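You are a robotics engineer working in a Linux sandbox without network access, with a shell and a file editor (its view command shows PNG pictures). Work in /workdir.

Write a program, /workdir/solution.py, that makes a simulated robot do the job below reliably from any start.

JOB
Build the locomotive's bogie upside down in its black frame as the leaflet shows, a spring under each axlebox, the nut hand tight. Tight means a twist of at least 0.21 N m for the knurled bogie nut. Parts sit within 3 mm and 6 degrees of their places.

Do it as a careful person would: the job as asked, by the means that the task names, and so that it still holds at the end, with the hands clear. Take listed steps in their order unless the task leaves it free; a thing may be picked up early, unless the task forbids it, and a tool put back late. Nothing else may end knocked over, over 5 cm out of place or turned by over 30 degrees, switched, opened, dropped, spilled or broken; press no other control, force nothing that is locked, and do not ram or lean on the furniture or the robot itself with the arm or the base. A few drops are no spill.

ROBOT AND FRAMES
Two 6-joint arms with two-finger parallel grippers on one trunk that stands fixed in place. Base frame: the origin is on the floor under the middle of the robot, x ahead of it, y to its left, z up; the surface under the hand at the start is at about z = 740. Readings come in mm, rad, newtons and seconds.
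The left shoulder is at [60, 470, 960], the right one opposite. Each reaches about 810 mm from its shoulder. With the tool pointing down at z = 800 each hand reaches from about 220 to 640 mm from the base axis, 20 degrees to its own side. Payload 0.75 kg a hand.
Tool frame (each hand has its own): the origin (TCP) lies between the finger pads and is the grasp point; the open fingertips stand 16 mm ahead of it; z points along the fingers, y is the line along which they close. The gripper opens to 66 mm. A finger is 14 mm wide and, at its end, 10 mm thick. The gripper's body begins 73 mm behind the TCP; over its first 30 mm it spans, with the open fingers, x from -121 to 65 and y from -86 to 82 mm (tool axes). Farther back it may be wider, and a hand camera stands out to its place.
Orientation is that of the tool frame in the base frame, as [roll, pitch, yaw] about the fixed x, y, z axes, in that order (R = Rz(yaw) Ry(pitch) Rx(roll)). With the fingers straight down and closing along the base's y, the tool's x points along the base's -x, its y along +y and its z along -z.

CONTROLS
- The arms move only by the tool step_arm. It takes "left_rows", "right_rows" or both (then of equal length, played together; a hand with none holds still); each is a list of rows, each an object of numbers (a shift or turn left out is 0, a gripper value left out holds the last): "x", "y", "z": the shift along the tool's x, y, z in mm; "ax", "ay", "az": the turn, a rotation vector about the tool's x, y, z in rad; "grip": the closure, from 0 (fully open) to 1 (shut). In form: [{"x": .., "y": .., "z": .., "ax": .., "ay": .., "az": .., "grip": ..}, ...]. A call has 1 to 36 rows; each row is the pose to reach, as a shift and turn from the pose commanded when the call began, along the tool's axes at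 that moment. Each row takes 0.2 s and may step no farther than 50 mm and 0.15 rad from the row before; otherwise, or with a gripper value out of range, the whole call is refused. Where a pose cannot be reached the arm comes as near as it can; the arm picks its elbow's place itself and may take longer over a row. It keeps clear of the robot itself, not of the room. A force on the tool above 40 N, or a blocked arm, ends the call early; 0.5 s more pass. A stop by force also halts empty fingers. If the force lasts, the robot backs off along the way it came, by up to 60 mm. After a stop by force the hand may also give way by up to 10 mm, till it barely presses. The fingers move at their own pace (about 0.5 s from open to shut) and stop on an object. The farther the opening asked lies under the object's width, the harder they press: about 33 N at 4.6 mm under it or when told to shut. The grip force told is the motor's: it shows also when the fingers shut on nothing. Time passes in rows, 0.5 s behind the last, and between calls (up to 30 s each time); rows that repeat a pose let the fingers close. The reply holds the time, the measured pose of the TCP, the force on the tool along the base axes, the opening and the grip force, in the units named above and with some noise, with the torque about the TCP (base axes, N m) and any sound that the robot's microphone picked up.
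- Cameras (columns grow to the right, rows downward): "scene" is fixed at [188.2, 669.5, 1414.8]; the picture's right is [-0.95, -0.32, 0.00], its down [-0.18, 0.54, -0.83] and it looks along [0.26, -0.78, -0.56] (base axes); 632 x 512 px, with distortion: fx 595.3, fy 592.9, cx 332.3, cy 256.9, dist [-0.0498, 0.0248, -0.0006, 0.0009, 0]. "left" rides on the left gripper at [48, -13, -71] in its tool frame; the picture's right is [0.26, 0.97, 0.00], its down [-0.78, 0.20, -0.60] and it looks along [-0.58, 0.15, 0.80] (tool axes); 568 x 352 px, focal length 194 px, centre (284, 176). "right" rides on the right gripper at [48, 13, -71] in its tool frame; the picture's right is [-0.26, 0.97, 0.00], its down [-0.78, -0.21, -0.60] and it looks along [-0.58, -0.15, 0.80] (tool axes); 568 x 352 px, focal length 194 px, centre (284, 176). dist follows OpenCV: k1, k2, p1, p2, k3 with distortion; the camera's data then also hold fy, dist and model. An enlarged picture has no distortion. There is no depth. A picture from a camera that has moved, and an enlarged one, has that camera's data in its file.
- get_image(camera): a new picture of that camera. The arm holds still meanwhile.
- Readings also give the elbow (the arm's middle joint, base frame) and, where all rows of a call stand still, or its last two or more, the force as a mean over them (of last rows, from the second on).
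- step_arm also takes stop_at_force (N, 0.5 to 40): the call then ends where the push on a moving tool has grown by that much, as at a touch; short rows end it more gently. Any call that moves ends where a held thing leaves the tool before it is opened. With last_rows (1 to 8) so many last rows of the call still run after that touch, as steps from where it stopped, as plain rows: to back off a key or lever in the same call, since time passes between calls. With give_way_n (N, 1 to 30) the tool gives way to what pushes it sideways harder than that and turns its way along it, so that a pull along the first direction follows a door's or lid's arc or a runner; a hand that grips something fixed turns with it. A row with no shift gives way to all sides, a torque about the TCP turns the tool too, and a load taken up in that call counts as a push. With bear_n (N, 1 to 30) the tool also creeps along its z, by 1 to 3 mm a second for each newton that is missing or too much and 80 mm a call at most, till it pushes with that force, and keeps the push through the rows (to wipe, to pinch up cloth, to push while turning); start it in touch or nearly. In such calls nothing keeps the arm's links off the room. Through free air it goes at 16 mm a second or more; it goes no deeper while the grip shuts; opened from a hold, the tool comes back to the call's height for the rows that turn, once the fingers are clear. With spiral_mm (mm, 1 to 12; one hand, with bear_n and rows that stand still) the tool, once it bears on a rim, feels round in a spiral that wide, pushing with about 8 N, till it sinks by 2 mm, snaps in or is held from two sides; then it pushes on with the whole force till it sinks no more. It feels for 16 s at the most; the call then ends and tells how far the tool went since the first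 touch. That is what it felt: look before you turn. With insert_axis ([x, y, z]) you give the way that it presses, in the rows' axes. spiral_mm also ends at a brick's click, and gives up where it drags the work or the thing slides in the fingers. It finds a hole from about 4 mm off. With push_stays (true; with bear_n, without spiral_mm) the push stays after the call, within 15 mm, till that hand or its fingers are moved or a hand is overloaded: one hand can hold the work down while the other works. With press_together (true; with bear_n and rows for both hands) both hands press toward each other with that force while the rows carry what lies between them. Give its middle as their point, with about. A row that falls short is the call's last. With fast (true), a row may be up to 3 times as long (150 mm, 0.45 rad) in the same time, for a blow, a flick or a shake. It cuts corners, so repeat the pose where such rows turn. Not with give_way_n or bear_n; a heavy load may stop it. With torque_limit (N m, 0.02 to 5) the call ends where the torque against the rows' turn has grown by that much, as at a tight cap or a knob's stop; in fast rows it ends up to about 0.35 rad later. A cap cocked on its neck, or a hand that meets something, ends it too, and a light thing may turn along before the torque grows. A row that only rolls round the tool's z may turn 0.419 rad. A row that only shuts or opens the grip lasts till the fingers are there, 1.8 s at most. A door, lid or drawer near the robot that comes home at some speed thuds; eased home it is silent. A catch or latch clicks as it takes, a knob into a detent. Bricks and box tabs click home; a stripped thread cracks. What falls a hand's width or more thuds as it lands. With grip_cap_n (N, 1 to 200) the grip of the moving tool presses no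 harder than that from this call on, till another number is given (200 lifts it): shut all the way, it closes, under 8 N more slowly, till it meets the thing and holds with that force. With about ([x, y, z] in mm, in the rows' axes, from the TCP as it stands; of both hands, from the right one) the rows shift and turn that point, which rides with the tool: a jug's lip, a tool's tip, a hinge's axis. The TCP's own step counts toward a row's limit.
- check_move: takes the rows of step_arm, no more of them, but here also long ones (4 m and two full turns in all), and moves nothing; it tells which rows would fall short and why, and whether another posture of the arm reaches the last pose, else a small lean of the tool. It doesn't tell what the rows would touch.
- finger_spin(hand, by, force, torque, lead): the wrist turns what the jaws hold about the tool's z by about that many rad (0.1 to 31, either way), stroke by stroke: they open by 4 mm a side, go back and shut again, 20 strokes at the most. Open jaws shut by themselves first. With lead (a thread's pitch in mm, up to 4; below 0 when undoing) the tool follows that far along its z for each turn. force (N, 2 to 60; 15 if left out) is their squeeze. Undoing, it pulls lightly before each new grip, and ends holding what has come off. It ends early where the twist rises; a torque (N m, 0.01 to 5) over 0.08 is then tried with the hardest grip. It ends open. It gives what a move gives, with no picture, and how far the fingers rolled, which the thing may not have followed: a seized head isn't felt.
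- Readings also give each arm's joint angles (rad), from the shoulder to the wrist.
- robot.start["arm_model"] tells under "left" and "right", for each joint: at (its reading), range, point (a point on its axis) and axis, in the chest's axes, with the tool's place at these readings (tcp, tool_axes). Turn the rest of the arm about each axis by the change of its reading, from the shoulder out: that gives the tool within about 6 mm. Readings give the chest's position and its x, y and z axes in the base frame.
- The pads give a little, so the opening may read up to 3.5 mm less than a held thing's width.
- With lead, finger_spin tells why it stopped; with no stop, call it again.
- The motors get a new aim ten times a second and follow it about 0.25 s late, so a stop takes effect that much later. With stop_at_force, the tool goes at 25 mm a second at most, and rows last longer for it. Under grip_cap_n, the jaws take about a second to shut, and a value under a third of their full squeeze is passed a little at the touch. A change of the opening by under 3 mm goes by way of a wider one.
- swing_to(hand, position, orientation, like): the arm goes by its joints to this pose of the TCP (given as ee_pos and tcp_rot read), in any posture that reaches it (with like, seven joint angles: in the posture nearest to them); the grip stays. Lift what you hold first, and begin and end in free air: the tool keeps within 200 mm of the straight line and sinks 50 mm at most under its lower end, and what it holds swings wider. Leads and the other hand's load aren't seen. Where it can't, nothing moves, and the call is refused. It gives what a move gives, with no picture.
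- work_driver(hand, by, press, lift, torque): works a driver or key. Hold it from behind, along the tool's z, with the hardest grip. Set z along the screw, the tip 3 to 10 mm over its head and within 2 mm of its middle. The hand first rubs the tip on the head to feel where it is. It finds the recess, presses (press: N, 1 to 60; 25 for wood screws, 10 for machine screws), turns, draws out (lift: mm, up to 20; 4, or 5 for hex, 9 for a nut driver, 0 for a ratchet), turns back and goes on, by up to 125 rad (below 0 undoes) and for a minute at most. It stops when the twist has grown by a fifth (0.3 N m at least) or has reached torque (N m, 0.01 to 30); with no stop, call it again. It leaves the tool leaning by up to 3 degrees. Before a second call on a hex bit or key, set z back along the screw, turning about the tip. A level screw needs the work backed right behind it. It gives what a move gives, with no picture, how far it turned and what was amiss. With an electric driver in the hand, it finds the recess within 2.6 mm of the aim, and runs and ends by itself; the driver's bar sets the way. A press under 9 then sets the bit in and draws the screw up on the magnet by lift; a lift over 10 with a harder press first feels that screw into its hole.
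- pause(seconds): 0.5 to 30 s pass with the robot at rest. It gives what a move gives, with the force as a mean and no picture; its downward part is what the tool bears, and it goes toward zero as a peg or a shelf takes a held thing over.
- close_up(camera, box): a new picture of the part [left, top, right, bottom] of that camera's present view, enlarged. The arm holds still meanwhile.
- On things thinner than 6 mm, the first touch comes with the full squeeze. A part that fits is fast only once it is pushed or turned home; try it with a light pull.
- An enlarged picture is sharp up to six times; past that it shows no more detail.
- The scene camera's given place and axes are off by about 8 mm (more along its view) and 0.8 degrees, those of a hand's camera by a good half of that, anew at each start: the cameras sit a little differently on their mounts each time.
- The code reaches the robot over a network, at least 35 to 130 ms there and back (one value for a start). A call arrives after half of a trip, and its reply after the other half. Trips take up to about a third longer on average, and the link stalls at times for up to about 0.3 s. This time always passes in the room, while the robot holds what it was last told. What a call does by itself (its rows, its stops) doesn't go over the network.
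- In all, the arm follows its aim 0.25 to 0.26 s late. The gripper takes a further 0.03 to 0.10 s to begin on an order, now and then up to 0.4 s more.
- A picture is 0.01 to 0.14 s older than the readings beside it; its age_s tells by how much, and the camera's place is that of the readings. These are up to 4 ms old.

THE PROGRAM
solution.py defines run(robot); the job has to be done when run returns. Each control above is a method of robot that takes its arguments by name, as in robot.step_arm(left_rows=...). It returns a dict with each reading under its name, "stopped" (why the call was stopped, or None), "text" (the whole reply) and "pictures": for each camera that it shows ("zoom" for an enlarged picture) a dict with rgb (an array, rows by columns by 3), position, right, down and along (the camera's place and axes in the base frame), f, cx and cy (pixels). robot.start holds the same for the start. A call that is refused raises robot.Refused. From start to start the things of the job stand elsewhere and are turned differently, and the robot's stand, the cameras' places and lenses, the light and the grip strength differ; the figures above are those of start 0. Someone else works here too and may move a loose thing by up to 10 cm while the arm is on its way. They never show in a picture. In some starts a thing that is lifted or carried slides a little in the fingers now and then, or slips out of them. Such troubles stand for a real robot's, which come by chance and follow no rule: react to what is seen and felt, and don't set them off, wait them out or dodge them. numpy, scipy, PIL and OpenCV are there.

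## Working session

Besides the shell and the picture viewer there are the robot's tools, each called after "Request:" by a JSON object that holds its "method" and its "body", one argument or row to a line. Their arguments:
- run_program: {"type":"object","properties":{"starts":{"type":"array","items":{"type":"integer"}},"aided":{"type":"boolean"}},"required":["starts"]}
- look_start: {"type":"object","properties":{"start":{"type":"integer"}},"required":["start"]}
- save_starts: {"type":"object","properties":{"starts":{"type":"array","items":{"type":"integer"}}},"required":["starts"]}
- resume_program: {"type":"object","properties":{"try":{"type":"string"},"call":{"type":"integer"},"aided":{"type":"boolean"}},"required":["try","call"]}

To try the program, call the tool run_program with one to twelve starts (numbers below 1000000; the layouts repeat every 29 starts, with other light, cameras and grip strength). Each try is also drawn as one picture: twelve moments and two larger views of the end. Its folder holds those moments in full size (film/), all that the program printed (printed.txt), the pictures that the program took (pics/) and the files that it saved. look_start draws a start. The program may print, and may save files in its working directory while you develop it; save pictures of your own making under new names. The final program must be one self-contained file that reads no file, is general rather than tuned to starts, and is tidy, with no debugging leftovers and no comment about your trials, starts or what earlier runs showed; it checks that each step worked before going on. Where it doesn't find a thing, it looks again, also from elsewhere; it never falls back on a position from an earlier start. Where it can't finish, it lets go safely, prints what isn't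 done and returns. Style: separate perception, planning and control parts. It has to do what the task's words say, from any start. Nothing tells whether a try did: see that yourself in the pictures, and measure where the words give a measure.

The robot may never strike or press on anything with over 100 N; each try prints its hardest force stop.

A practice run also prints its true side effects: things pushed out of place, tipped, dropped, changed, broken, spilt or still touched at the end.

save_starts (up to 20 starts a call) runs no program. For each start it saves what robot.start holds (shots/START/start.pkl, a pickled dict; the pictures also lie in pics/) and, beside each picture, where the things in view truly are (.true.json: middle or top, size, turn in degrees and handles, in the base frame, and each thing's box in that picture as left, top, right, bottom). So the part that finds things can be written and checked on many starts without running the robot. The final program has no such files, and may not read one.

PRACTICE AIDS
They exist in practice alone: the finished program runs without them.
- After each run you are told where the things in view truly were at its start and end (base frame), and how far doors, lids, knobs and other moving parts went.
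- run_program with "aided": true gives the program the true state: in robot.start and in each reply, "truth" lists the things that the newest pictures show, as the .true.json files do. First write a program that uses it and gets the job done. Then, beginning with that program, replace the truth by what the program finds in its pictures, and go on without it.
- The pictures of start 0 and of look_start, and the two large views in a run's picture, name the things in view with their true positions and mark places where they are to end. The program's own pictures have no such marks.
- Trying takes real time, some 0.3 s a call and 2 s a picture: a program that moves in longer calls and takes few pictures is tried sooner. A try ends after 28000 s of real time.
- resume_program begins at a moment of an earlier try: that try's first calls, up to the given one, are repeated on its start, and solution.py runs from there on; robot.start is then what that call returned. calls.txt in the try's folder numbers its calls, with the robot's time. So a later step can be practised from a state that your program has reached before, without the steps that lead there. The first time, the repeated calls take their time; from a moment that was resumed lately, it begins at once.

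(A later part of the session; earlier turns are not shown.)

View /tmp/a.png

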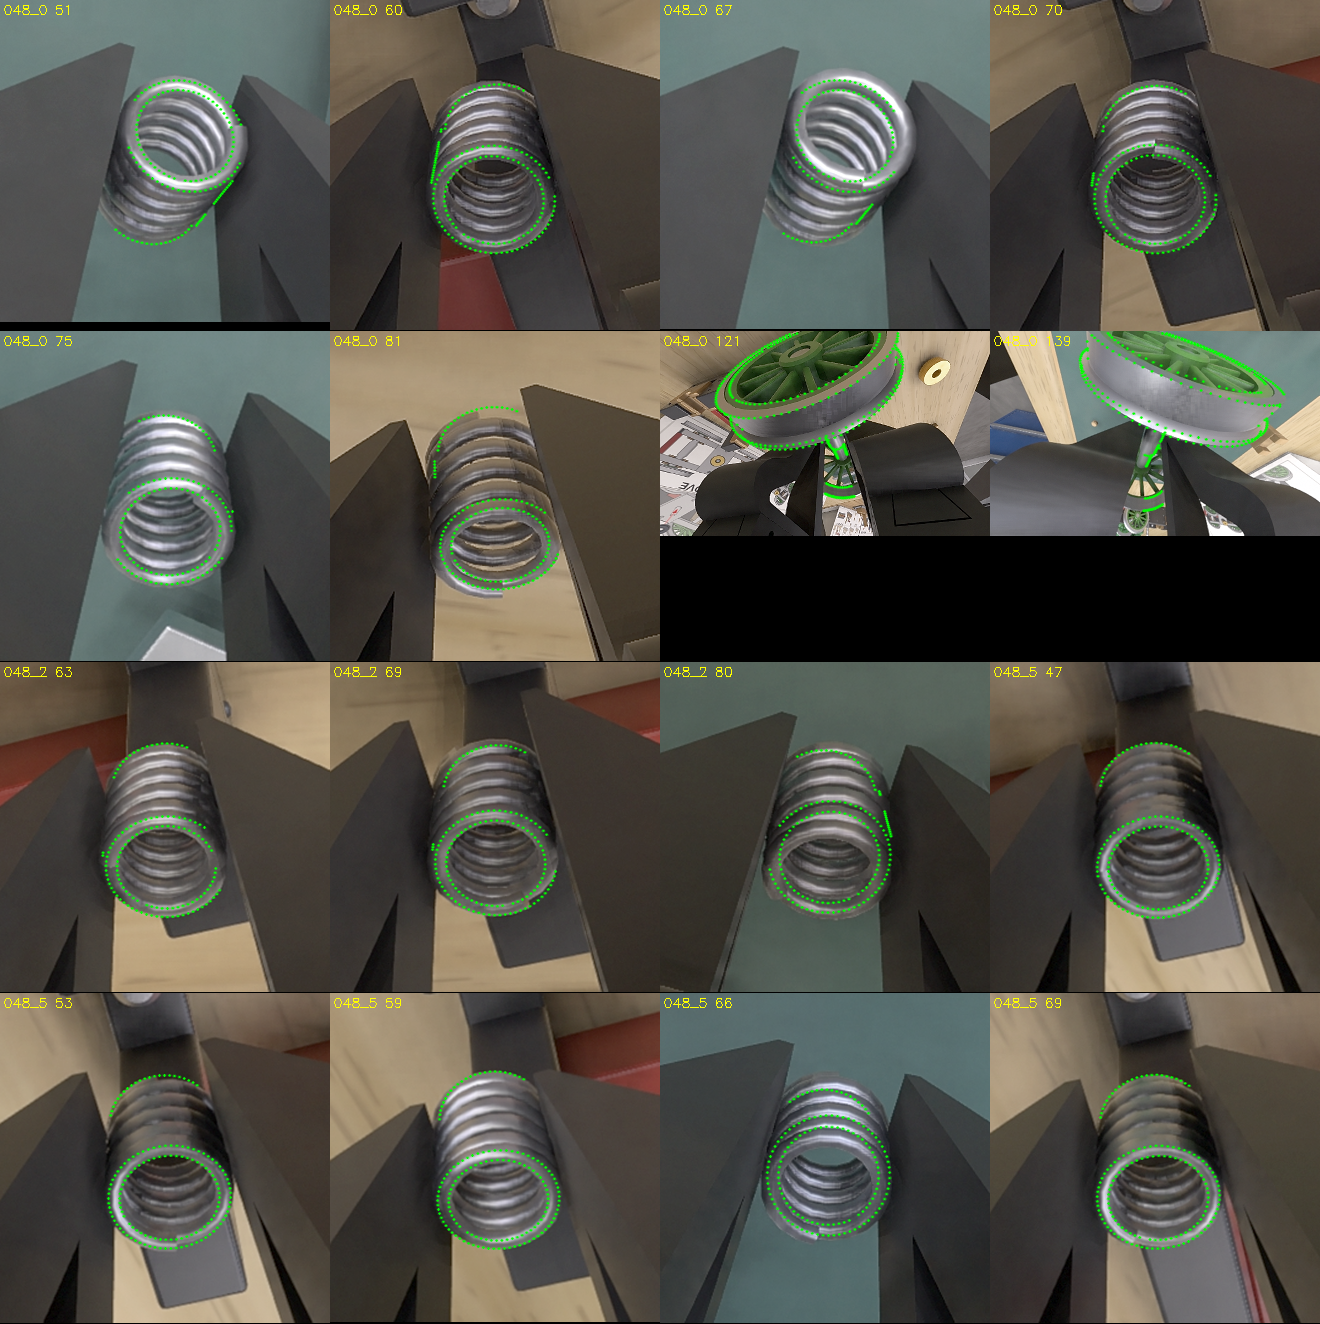

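```bash
cd /workdir && wc -l src/*.py
```

```text
   236 src/a_geom.py
   188 src/b_shapes.py
   204 src/c_vision.py
   101 src/d_calib.py
   357 src/d_scene.py
   150 src/d_stock.py
   104 src/e_kin.py
   174 src/f_room.py
   410 src/f_task.py
   225 src/g_arm.py
   220 src/h_eyes.py
   384 src/i_job.py
  2753 total
```

```bash
cd /workdir && cat src/i_job.py
```

```text
# ======================================================================================
# Control: the job
# ======================================================================================

STROKE, MOST_ATTEMPTS = 2.6, 18
RUNNING_TWIST, HARD_TWIST, PROOF_TWIST = 0.18, 0.38, (0.22, 0.26)
SEATED = {SPRING: 0.4, AXLEBOX: 0.42, WHEEL_SET: 0.45, KEEP_PLATE: 0.55, WASHER: 0.6, NUT: 0.6}
MOST_TILT = {SPRING: 6.0, AXLEBOX: 6.0, WHEEL_SET: 1.3, KEEP_PLATE: 3.0, WASHER: 6.0}
FEELING_ROUND = [(0, 0), (0, 0), (1.5, 0), (-1.5, 0), (0, 1.5), (0, -1.5)]


class Job(Bench):
    """Builds the bogie step by step, looking before and after each."""

    def __init__(self, robot):
        super().__init__(robot)
        self.seats, self.planner = seats_in_order(), None

    def empty_seats(self):
        return [seat for seat in self.seats if not seat.part]

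    def build(self):
        """Work on the first empty seat till none is left, or till one has taken too many attempts."""
        if not self.planner:
            self.get_to_know()
            self.planner = Planner(self.stock, self.left, self.right)
        upset = False
        while self.empty_seats():
            seat = self.empty_seats()[0]
            if not seat.attempts: checkpoint(self)  # DEV
            seat.attempts += 1
            if seat.attempts > MOST_ATTEMPTS:
                raise Trouble(f"the {seat.kind.name} could not be fitted")
            try:
                if upset:
                    self.recover()
                upset = False
                self.work_on(seat)
            except Trouble as trouble:
                log("TROUBLE", trouble)  # DEV
                if seat.attempts < 6: checkpoint(self, "trouble")  # DEV
                upset = True

    def work_on(self, seat):
        """Make one move that brings a part to the seat or nearer to it."""
        move = self.choose(seat)
        if not move:
            log("DEAD END", seat.kind.name)  # DEV
            seat.attempts += MOST_ATTEMPTS // 3
            self.stock.parts = [part for part in self.stock.parts if part.seat or part.kind is not seat.kind]
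            return
        log("PLAN", move.part.kind.name, move.arm.side, "seat" if move.seat else "table", "askew" * move.askew, move.start[:3, 3], move.goal[:3, 3], "cost %.2f" % move.cost, "lean", np.degrees(lean_of(np.array([move.pick, move.goal @ move.grasp]))), move.width, move.opening, move.release, inverse(move.grasp)[:3, 3], "t", move.arm.reply["time_s"], "cpu", cpu())  # DEV
        astray = self.stock.in_frame(move.part)
        if not self.pick_up(move):
            return
        if move.seat:
            self.insert(move)
        else:
            self.put_down(move)
        if astray and move.part.kind is WHEEL_SET:
            for under in self.seats:
                if under.kind is AXLEBOX and under.part and under.position[0] == seat.position[0]:
                    self.inspect(self.right, under.part, under)

    def choose(self, seat):
        """The next move for the seat, or None; what is needed for it and not known is searched for."""
        stock = self.stock
        if FRAME in stock.missing() or not any(part.kind is seat.kind for part in stock.loose()):
            self.search(lambda: {FRAME, seat.kind} & set(stock.missing()), None)
        return None if FRAME in stock.missing() else self.planner.next_move(seat)

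    # ---- taking ----

    def lose(self, part):
        """Forget the part's place, and search for it from there."""
        log("LOST", part.kind.name, part.middle)  # DEV
        self.stock.parts.remove(part)
        self.search(lambda: part.kind in self.stock.missing(), part.middle)

    def sight(self, arm, part):
        """Look at the part from where the hand is; tells whether it is there."""
        view = arm.look(part.surroundings)
        fit = self.stock.refit(part, view)
        log("  sight", fit.score, fit.flat, fit.pose[:3, 3], fit.pose[:3, 3] - part.middle, truth_near(part, self))  # DEV
        note_fit(view, part.kind, fit)  # DEV
        change = difference(aligned(part.kind, fit.pose, part.pose), part.pose)
        unmoved = norm(change[:3]) < 4 and norm(change[3:]) < rad(10) and not part.failed_picks
        seen = fit.score > SURE[part.kind] - 0.07 or unmoved and fit.score > SEATED[part.kind]
        if seen:
            part.pose = fit.pose
        return seen

    def pick_up(self, move):
        """Take the part as planned; tells whether that could be done."""
        arm, part, kind = move.arm, move.part, move.part.kind
        arm.open_to(min(OPENING, move.opening + 12))
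        self.travel(arm, arm.chain.within_reach(hover_over(kind, move.pick)))
        if not self.sight(arm, part):
            if not (self.face([arm], part.middle, 170, without=part) and self.sight(arm, part)):
                self.lose(part)
                return False
            self.travel(arm, arm.chain.within_reach(hover_over(kind, move.pick)))
        if not self.planner.adapt(move):
            return False
        arm.open_to(move.opening)
        arm.follow([arm.chain.within_reach(tool) for tool in
                    line(arm.tool, backed(move.pick, APPROACH)) + line(backed(move.pick, APPROACH), backed(move.pick, 9))])
        above = arm.ease(move.pick[:3, 3], aside=0.9, stride=5.0)
        arm.open_to(0)
        log("  grip", above, arm.gap, move.width, difference(arm.tool, move.pick) * np.r_[1, 1, 1, 57, 57, 57])  # DEV
        if not move.is_held():
            part.failed_picks.append(move.pick)
            arm.open_to(move.opening)
            arm.go_straight(backed(arm.tool, APPROACH))
            if len(part.failed_picks) == 3:
                self.lose(part)
            return False
        off = inverse(move.start) @ arm.tool
        move.grasp = shifted(move.grasp, (off[:3, 3] - move.grasp[:3, 3]) @ move.grasp[:3, [0, 2]] @ move.grasp[:3, [0, 2]].T)
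        self.move = move
        arm.bear(kind.weight)
        if kind in LARGE:
            arm.heave(10)
        else:
            arm.go_straight(raised(arm.tool, 12), 40)
        return True

    def check_hold(self, move):
        """Look at the part in the hand and note how it is held."""
        arm, part = move.arm, move.part
        self.feel_hold(move)
        view = arm.look(part.box)
        fit = fit_held(part.kind, view, move.grasp)
        log("  held", fit.score, fit.count, difference(inverse(view.tool) @ fit.pose, inverse(move.grasp)) * np.r_[1, 1, 1, 57, 57, 57], truth_held(part, self, view, fit))  # DEV
        note_fit(view, part.kind, fit)  # DEV
        if fit.score > 0.4:
            part.pose, move.grasp = fit.pose, inverse(fit.pose) @ view.tool
        return view

    def let_go(self, move):
        arm = move.arm
        arm.bear(0.0)
        move.part.pose, self.move = arm.tool @ inverse(move.grasp), None
        arm.open_to(move.release)

    def put_down(self, move):
        arm, part = move.arm, move.part
        self.travel(arm, raised(move.goal @ move.grasp, 25))
        if not move.askew:
            self.check_hold(move)
        goal = move.goal @ move.grasp
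        goal = raised(goal, max(0.0, 0.8 - self.stock.room().height(goal[None], move.release)[0]))
        arm.go_straight(raised(goal, 9))
        arm.ease(goal[:3, 3], aside=3.0, above=0.7, stride=4.5)
        self.let_go(move)
        part.pose, part.failed_picks = levelled(part.kind, part.pose), []
        part.pose = raised(part.pose, -self.stock.ground.float_of(*part.body))
        arm.go_straight(raised(backed(arm.tool, 10), 14), 50)

    # ---- fitting ----

    def sight_frame(self, arm, *zoomed):
        """Look at the frame from where the hand is; tells whether it is there."""
        view = arm.look()
        fit = self.stock.refit_frame([view, *zoomed])
        log("  frame", fit.score, fit.count, difference(fit.pose, self.stock.frame.pose) * np.r_[1, 1, 1, 57, 57, 57], "z", fit.pose[2, 3])  # DEV
        note_fit(view, FRAME, fit)  # DEV
        seen = fit.score > SURE[FRAME] - 0.12 and fit.count > 120
        if seen:
            self.stock.move_frame(fit.pose)
        return seen

    def find_frame(self, arm):
        """Look for the frame from higher up, and then from other sides."""
        stock, eyes = self.stock, []
        self.travel(arm, arm.chain.within_reach(raised(arm.tool, TABLE + 240 - arm.tool[2, 3])))
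        for _ in range(4):
            view = arm.look()
            fit = stock.refit_frame([view])
            if fit.score < SURE[FRAME]:
                fit = stock.hunt_frame(view)
            log("  hunt", fit.score, fit.count, difference(fit.pose, stock.frame.pose) * np.r_[1, 1, 1, 57, 57, 57])  # DEV
            note_fit(view, FRAME, fit)  # DEV
            if fit.score > SURE[FRAME] and fit.count > 300:
                return stock.move_frame(fit.pose)
            eyes.append(view.eye)
            self.face([arm], stock.frame.middle, 330, shunned=eyes)
        raise Trouble("the frame was not found")

    def reach_frame(self, move):
        """Bring the part high over its seat; if the frame has moved much, plan the placing anew."""
        arm, stock, before = move.arm, self.stock, self.stock.frame.pose
        in_frame = inverse(before) @ move.goal
        self.travel(arm, arm.chain.within_reach(raised(move.goal @ move.grasp, move.seat.clear + 34 - move.seat.drop)))
        if not self.sight_frame(arm):
            self.find_frame(arm)
        if norm(difference(stock.frame.pose, before) * (1, 1, 1, 100, 100, 100)) > 15:
            anew = self.planner.into_frame(move.part, move.start, move.seat, held=move)
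            if not anew:
                raise Trouble(f"the {move.part.kind.name} needs another grasp")
            in_frame, move.release = inverse(stock.frame.pose) @ anew.goal, anew.release
        return raised(in_frame, -move.seat.drop)

    def line_up(self, move, in_frame):
        """Hold the part over its seat, by the pictures; returns the tool's pose with the part seated."""
        arm, seat = move.arm, move.seat
        for _ in range(5):
            hover = arm.chain.within_reach(raised(self.stock.frame.pose @ in_frame @ move.grasp, seat.clear + 9))
            if norm(difference(hover, arm.tool)[:2]) > 12:
                self.travel(arm, hover)
            else:
                arm.go_straight(hover)
            if not self.sight_frame(arm, self.check_hold(move)):
                self.find_frame(arm)
                continue
            goal = self.stock.frame.pose @ in_frame @ move.grasp
            off = difference(raised(goal, seat.clear + 9), arm.tool)
            if norm(off[:3]) < 4.5 and norm(off[3:]) < rad(1.8):
                return goal
        raise Trouble(f"the {move.part.kind.name} could not be lined up")

    def lower(self, arm, goal, seat):
        """Take the part down to its seat; tells whether nothing barred the way."""
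        point = goal[:3, 3]
        if arm.tool[2, 3] - point[2] > seat.entry + 16:
            arm.go_straight(raised(goal, seat.entry + 11), 40)
        arm.ease(point + (seat.entry + 3) * EZ, aside=0.5, above=1.5)
        height = max(seat.entry - 5.5, seat.drop)
        if arm.ease(point + height * EZ, aside=2.0, above=1.2, stride=4.5) > 2.5:
            return False
        while height > seat.drop + 8:
            height -= 7
            arm.go_straight(raised(goal, height), GENTLE, trust=0.2)
            if arm.tool[2, 3] - point[2] > height + 4.5:
                return False
        return arm.ease(point + (seat.drop + 0.3) * EZ, aside=2.5, stride=4.5) < 2.8

    def insert(self, move):
        arm, part, seat = move.arm, move.part, move.seat
        in_frame = self.reach_frame(move)
        for x, y in FEELING_ROUND:
            goal = shifted(self.line_up(move, in_frame), self.stock.frame.pose[:3, :3] @ (x, y, 0))
            if self.lower(arm, goal, seat):
                break
            log("  BARRED", arm.tool[2, 3] - goal[2, 3])  # DEV
            arm.go_straight(raised(arm.tool, goal[2, 3] + seat.clear + 9 - arm.tool[2, 3]), 40)
        else:
            raise Trouble(f"the {part.kind.name} does not go in")
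        if part.kind is NUT:
            checkpoint(self, "nut")  # DEV
            self.screw_on(move)
        self.let_go(move)
        arm.go_straight(raised(arm.tool, seat.clear + 12), 50)
        if part.kind is not NUT:
            self.inspect(arm, part, seat)

    def inspect(self, arm, part, seat):
        """Look, from three sides if need be, whether the part sits in its seat; if not, it stays loose."""
        stock, eyes, fits = self.stock, [], []
        seat.part = part.seat = None
        arm.open_to(45)
        for _ in range(3):
            part.pose = stock.frame.pose @ seat.pose
            self.face([arm], part.middle, 150 if part.kind in SMALL else 200, without=part, shunned=eyes)
            if not self.sight_frame(arm):
                self.find_frame(arm)
                continue
            part.pose = stock.frame.pose @ seat.pose
            view = arm.look(part.box)
            fit = stock.fit_seated(part, view)
            off = difference(fit.pose, part.pose)
            log("  SEATED", part.kind.name, fit.score, fit.count, off * np.r_[1, 1, 1, 57, 57, 57], truth_near(part, self))  # DEV
            note_fit(view, part.kind, fit)  # DEV
            in_place = norm(off[:2]) < 3 and abs(off[2]) < 3.5 and abs(off[5]) < rad(6 if part.kind in SMALL else 3.5)
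            if fit.score > SEATED[part.kind] and in_place and norm(off[3:5]) < rad(MOST_TILT[part.kind]):
                seat.part, part.seat = part, seat
                return
            eyes.append(view.eye)
            fits.append(fit)
        log("  UNSEATED")  # DEV
        best = max(fits, key=lambda fit: fit.score, default=None)
        if best and best.score > SEATED[part.kind]:
            part.pose = best.pose
        else:
            self.lose(part)

    # ---- the nut ----

    def twist(self, arm, angle, step, limit):
        """Turn the wrist on; tells whether the twist rose to the limit."""
        try:
            arm.roll(angle, step, torque_limit=limit)
        except Stopped as stop:
            log("  stroke STOP", "torque" in str(stop), limit, arm.read[5], arm.reply[arm.side + "_torque"], arm.gap)  # DEV
            return "torque" in str(stop)
        log("  stroke", limit, arm.read[5], arm.reply[arm.side + "_torque"], arm.gap, arm.reply[arm.side + "_grip_force"])  # DEV
        return False

    def grip_anew(self, move):
        """Open, turn the wrist back, and close on the nut where it now shows; tells whether that is far down."""
        arm, nut = move.arm, move.part
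        for _ in range(4):
            try:
                arm.open_to(max(move.release, move.width + 7))
                arm.roll(-STROKE - arm.read[5])
                fit = self.stock.fit_seated(nut, arm.look(nut.box))
                log("  nut", fit.score, fit.pose[:3, 3] - nut.middle, apply(inverse(self.stock.frame.pose), fit.pose[:3, 3]), truth_near(nut, self))  # DEV
                if fit.score > SEATED[NUT]:
                    nut.pose = pose(fit.pose[:3, 3], nut.pose[:3, :3])
                arm.ease(nut.middle + norm(move.grasp[:3, 3]) * EZ, aside=0.6, above=1.2)
                arm.open_to(0)
            except Stopped:
                continue
            if move.is_held():
                return nut.middle[2] - self.stock.frame.middle[2] < move.seat.position[2] + 3
        self.stock.parts.remove(nut)
        raise Trouble("the nut is not on its stud")

    def screw_on(self, move):
        """Run the nut down with strokes of the wrist, pull it tight, and prove that with a new grip.

        From here on the nut is not a thing to be carried: it would take the whole bogie along.
        """
        arm, nut, seat = move.arm, move.part, move.seat
        proof = float(np.clip(0.0135 * arm.reply[arm.side + "_grip_force"], *PROOF_TWIST))
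        self.feel_hold(move)
        self.move, move.grasp = None, pose(move.grasp[2, 3] * EZ, move.grasp[:3, :3])
        for stroke in range(20):
            met = self.twist(arm, STROKE - arm.read[5], 0.25, RUNNING_TWIST)
            if self.grip_anew(move) and met or stroke > 11:
                self.twist(arm, 1.05, 0.03, HARD_TWIST)
                if self.grip_anew(move) and self.twist(arm, 0.6, 0.03, proof):
                    seat.part, nut.seat = nut, seat
                    return
                self.grip_anew(move)
        seat.attempts = MOST_ATTEMPTS
        raise Trouble("the nut does not get tight")

    # ---- when things go wrong ----

    def free_hands(self):
        """Put down what is held, and draw back from the table; returns the part that has left the fingers, if any."""
        move = self.move
        if move and move.is_held():
            move.arm.go_straight(raised(move.arm.tool, 25), 40)
            self.move = self.planner.setting_aside(move)
            return self.put_down(self.move)
        for arm in (self.left, self.right):
            arm.bear(0.0)
            if arm.tool[2, 3] < TABLE + 150:
                arm.open_to(arm.gap + 8)
                arm.go_straight(raised(backed(arm.tool, 10), 20), 50)
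        self.move = None
        return move and move.part

    def recover(self):
        lost = self.free_hands()
        if lost:
            self.lose(lost)

    def withdraw(self):
        """Leave the work with empty hands, and take them well away from it."""
        for _ in range(4):
            try:
                self.free_hands()
                for arm in (self.right, self.left):
                    self.park(arm)
                return
            except Trouble as trouble:
                print("While withdrawing:", trouble)


def run(robot):
    job = Job(robot)
    try:
        job.build()
        print("The bogie is built and its nut is tight.")
    except (Trouble, robot.Refused) as trouble:
        print(f"Not done: {trouble}. Still to be fitted:", ", ".join(seat.kind.name for seat in job.empty_seats()))
        log("END", trouble)  # DEV
    finally:
        job.withdraw()
        log("FINISHED t", job.right.reply["time_s"], "cpu", cpu())  # DEV
```

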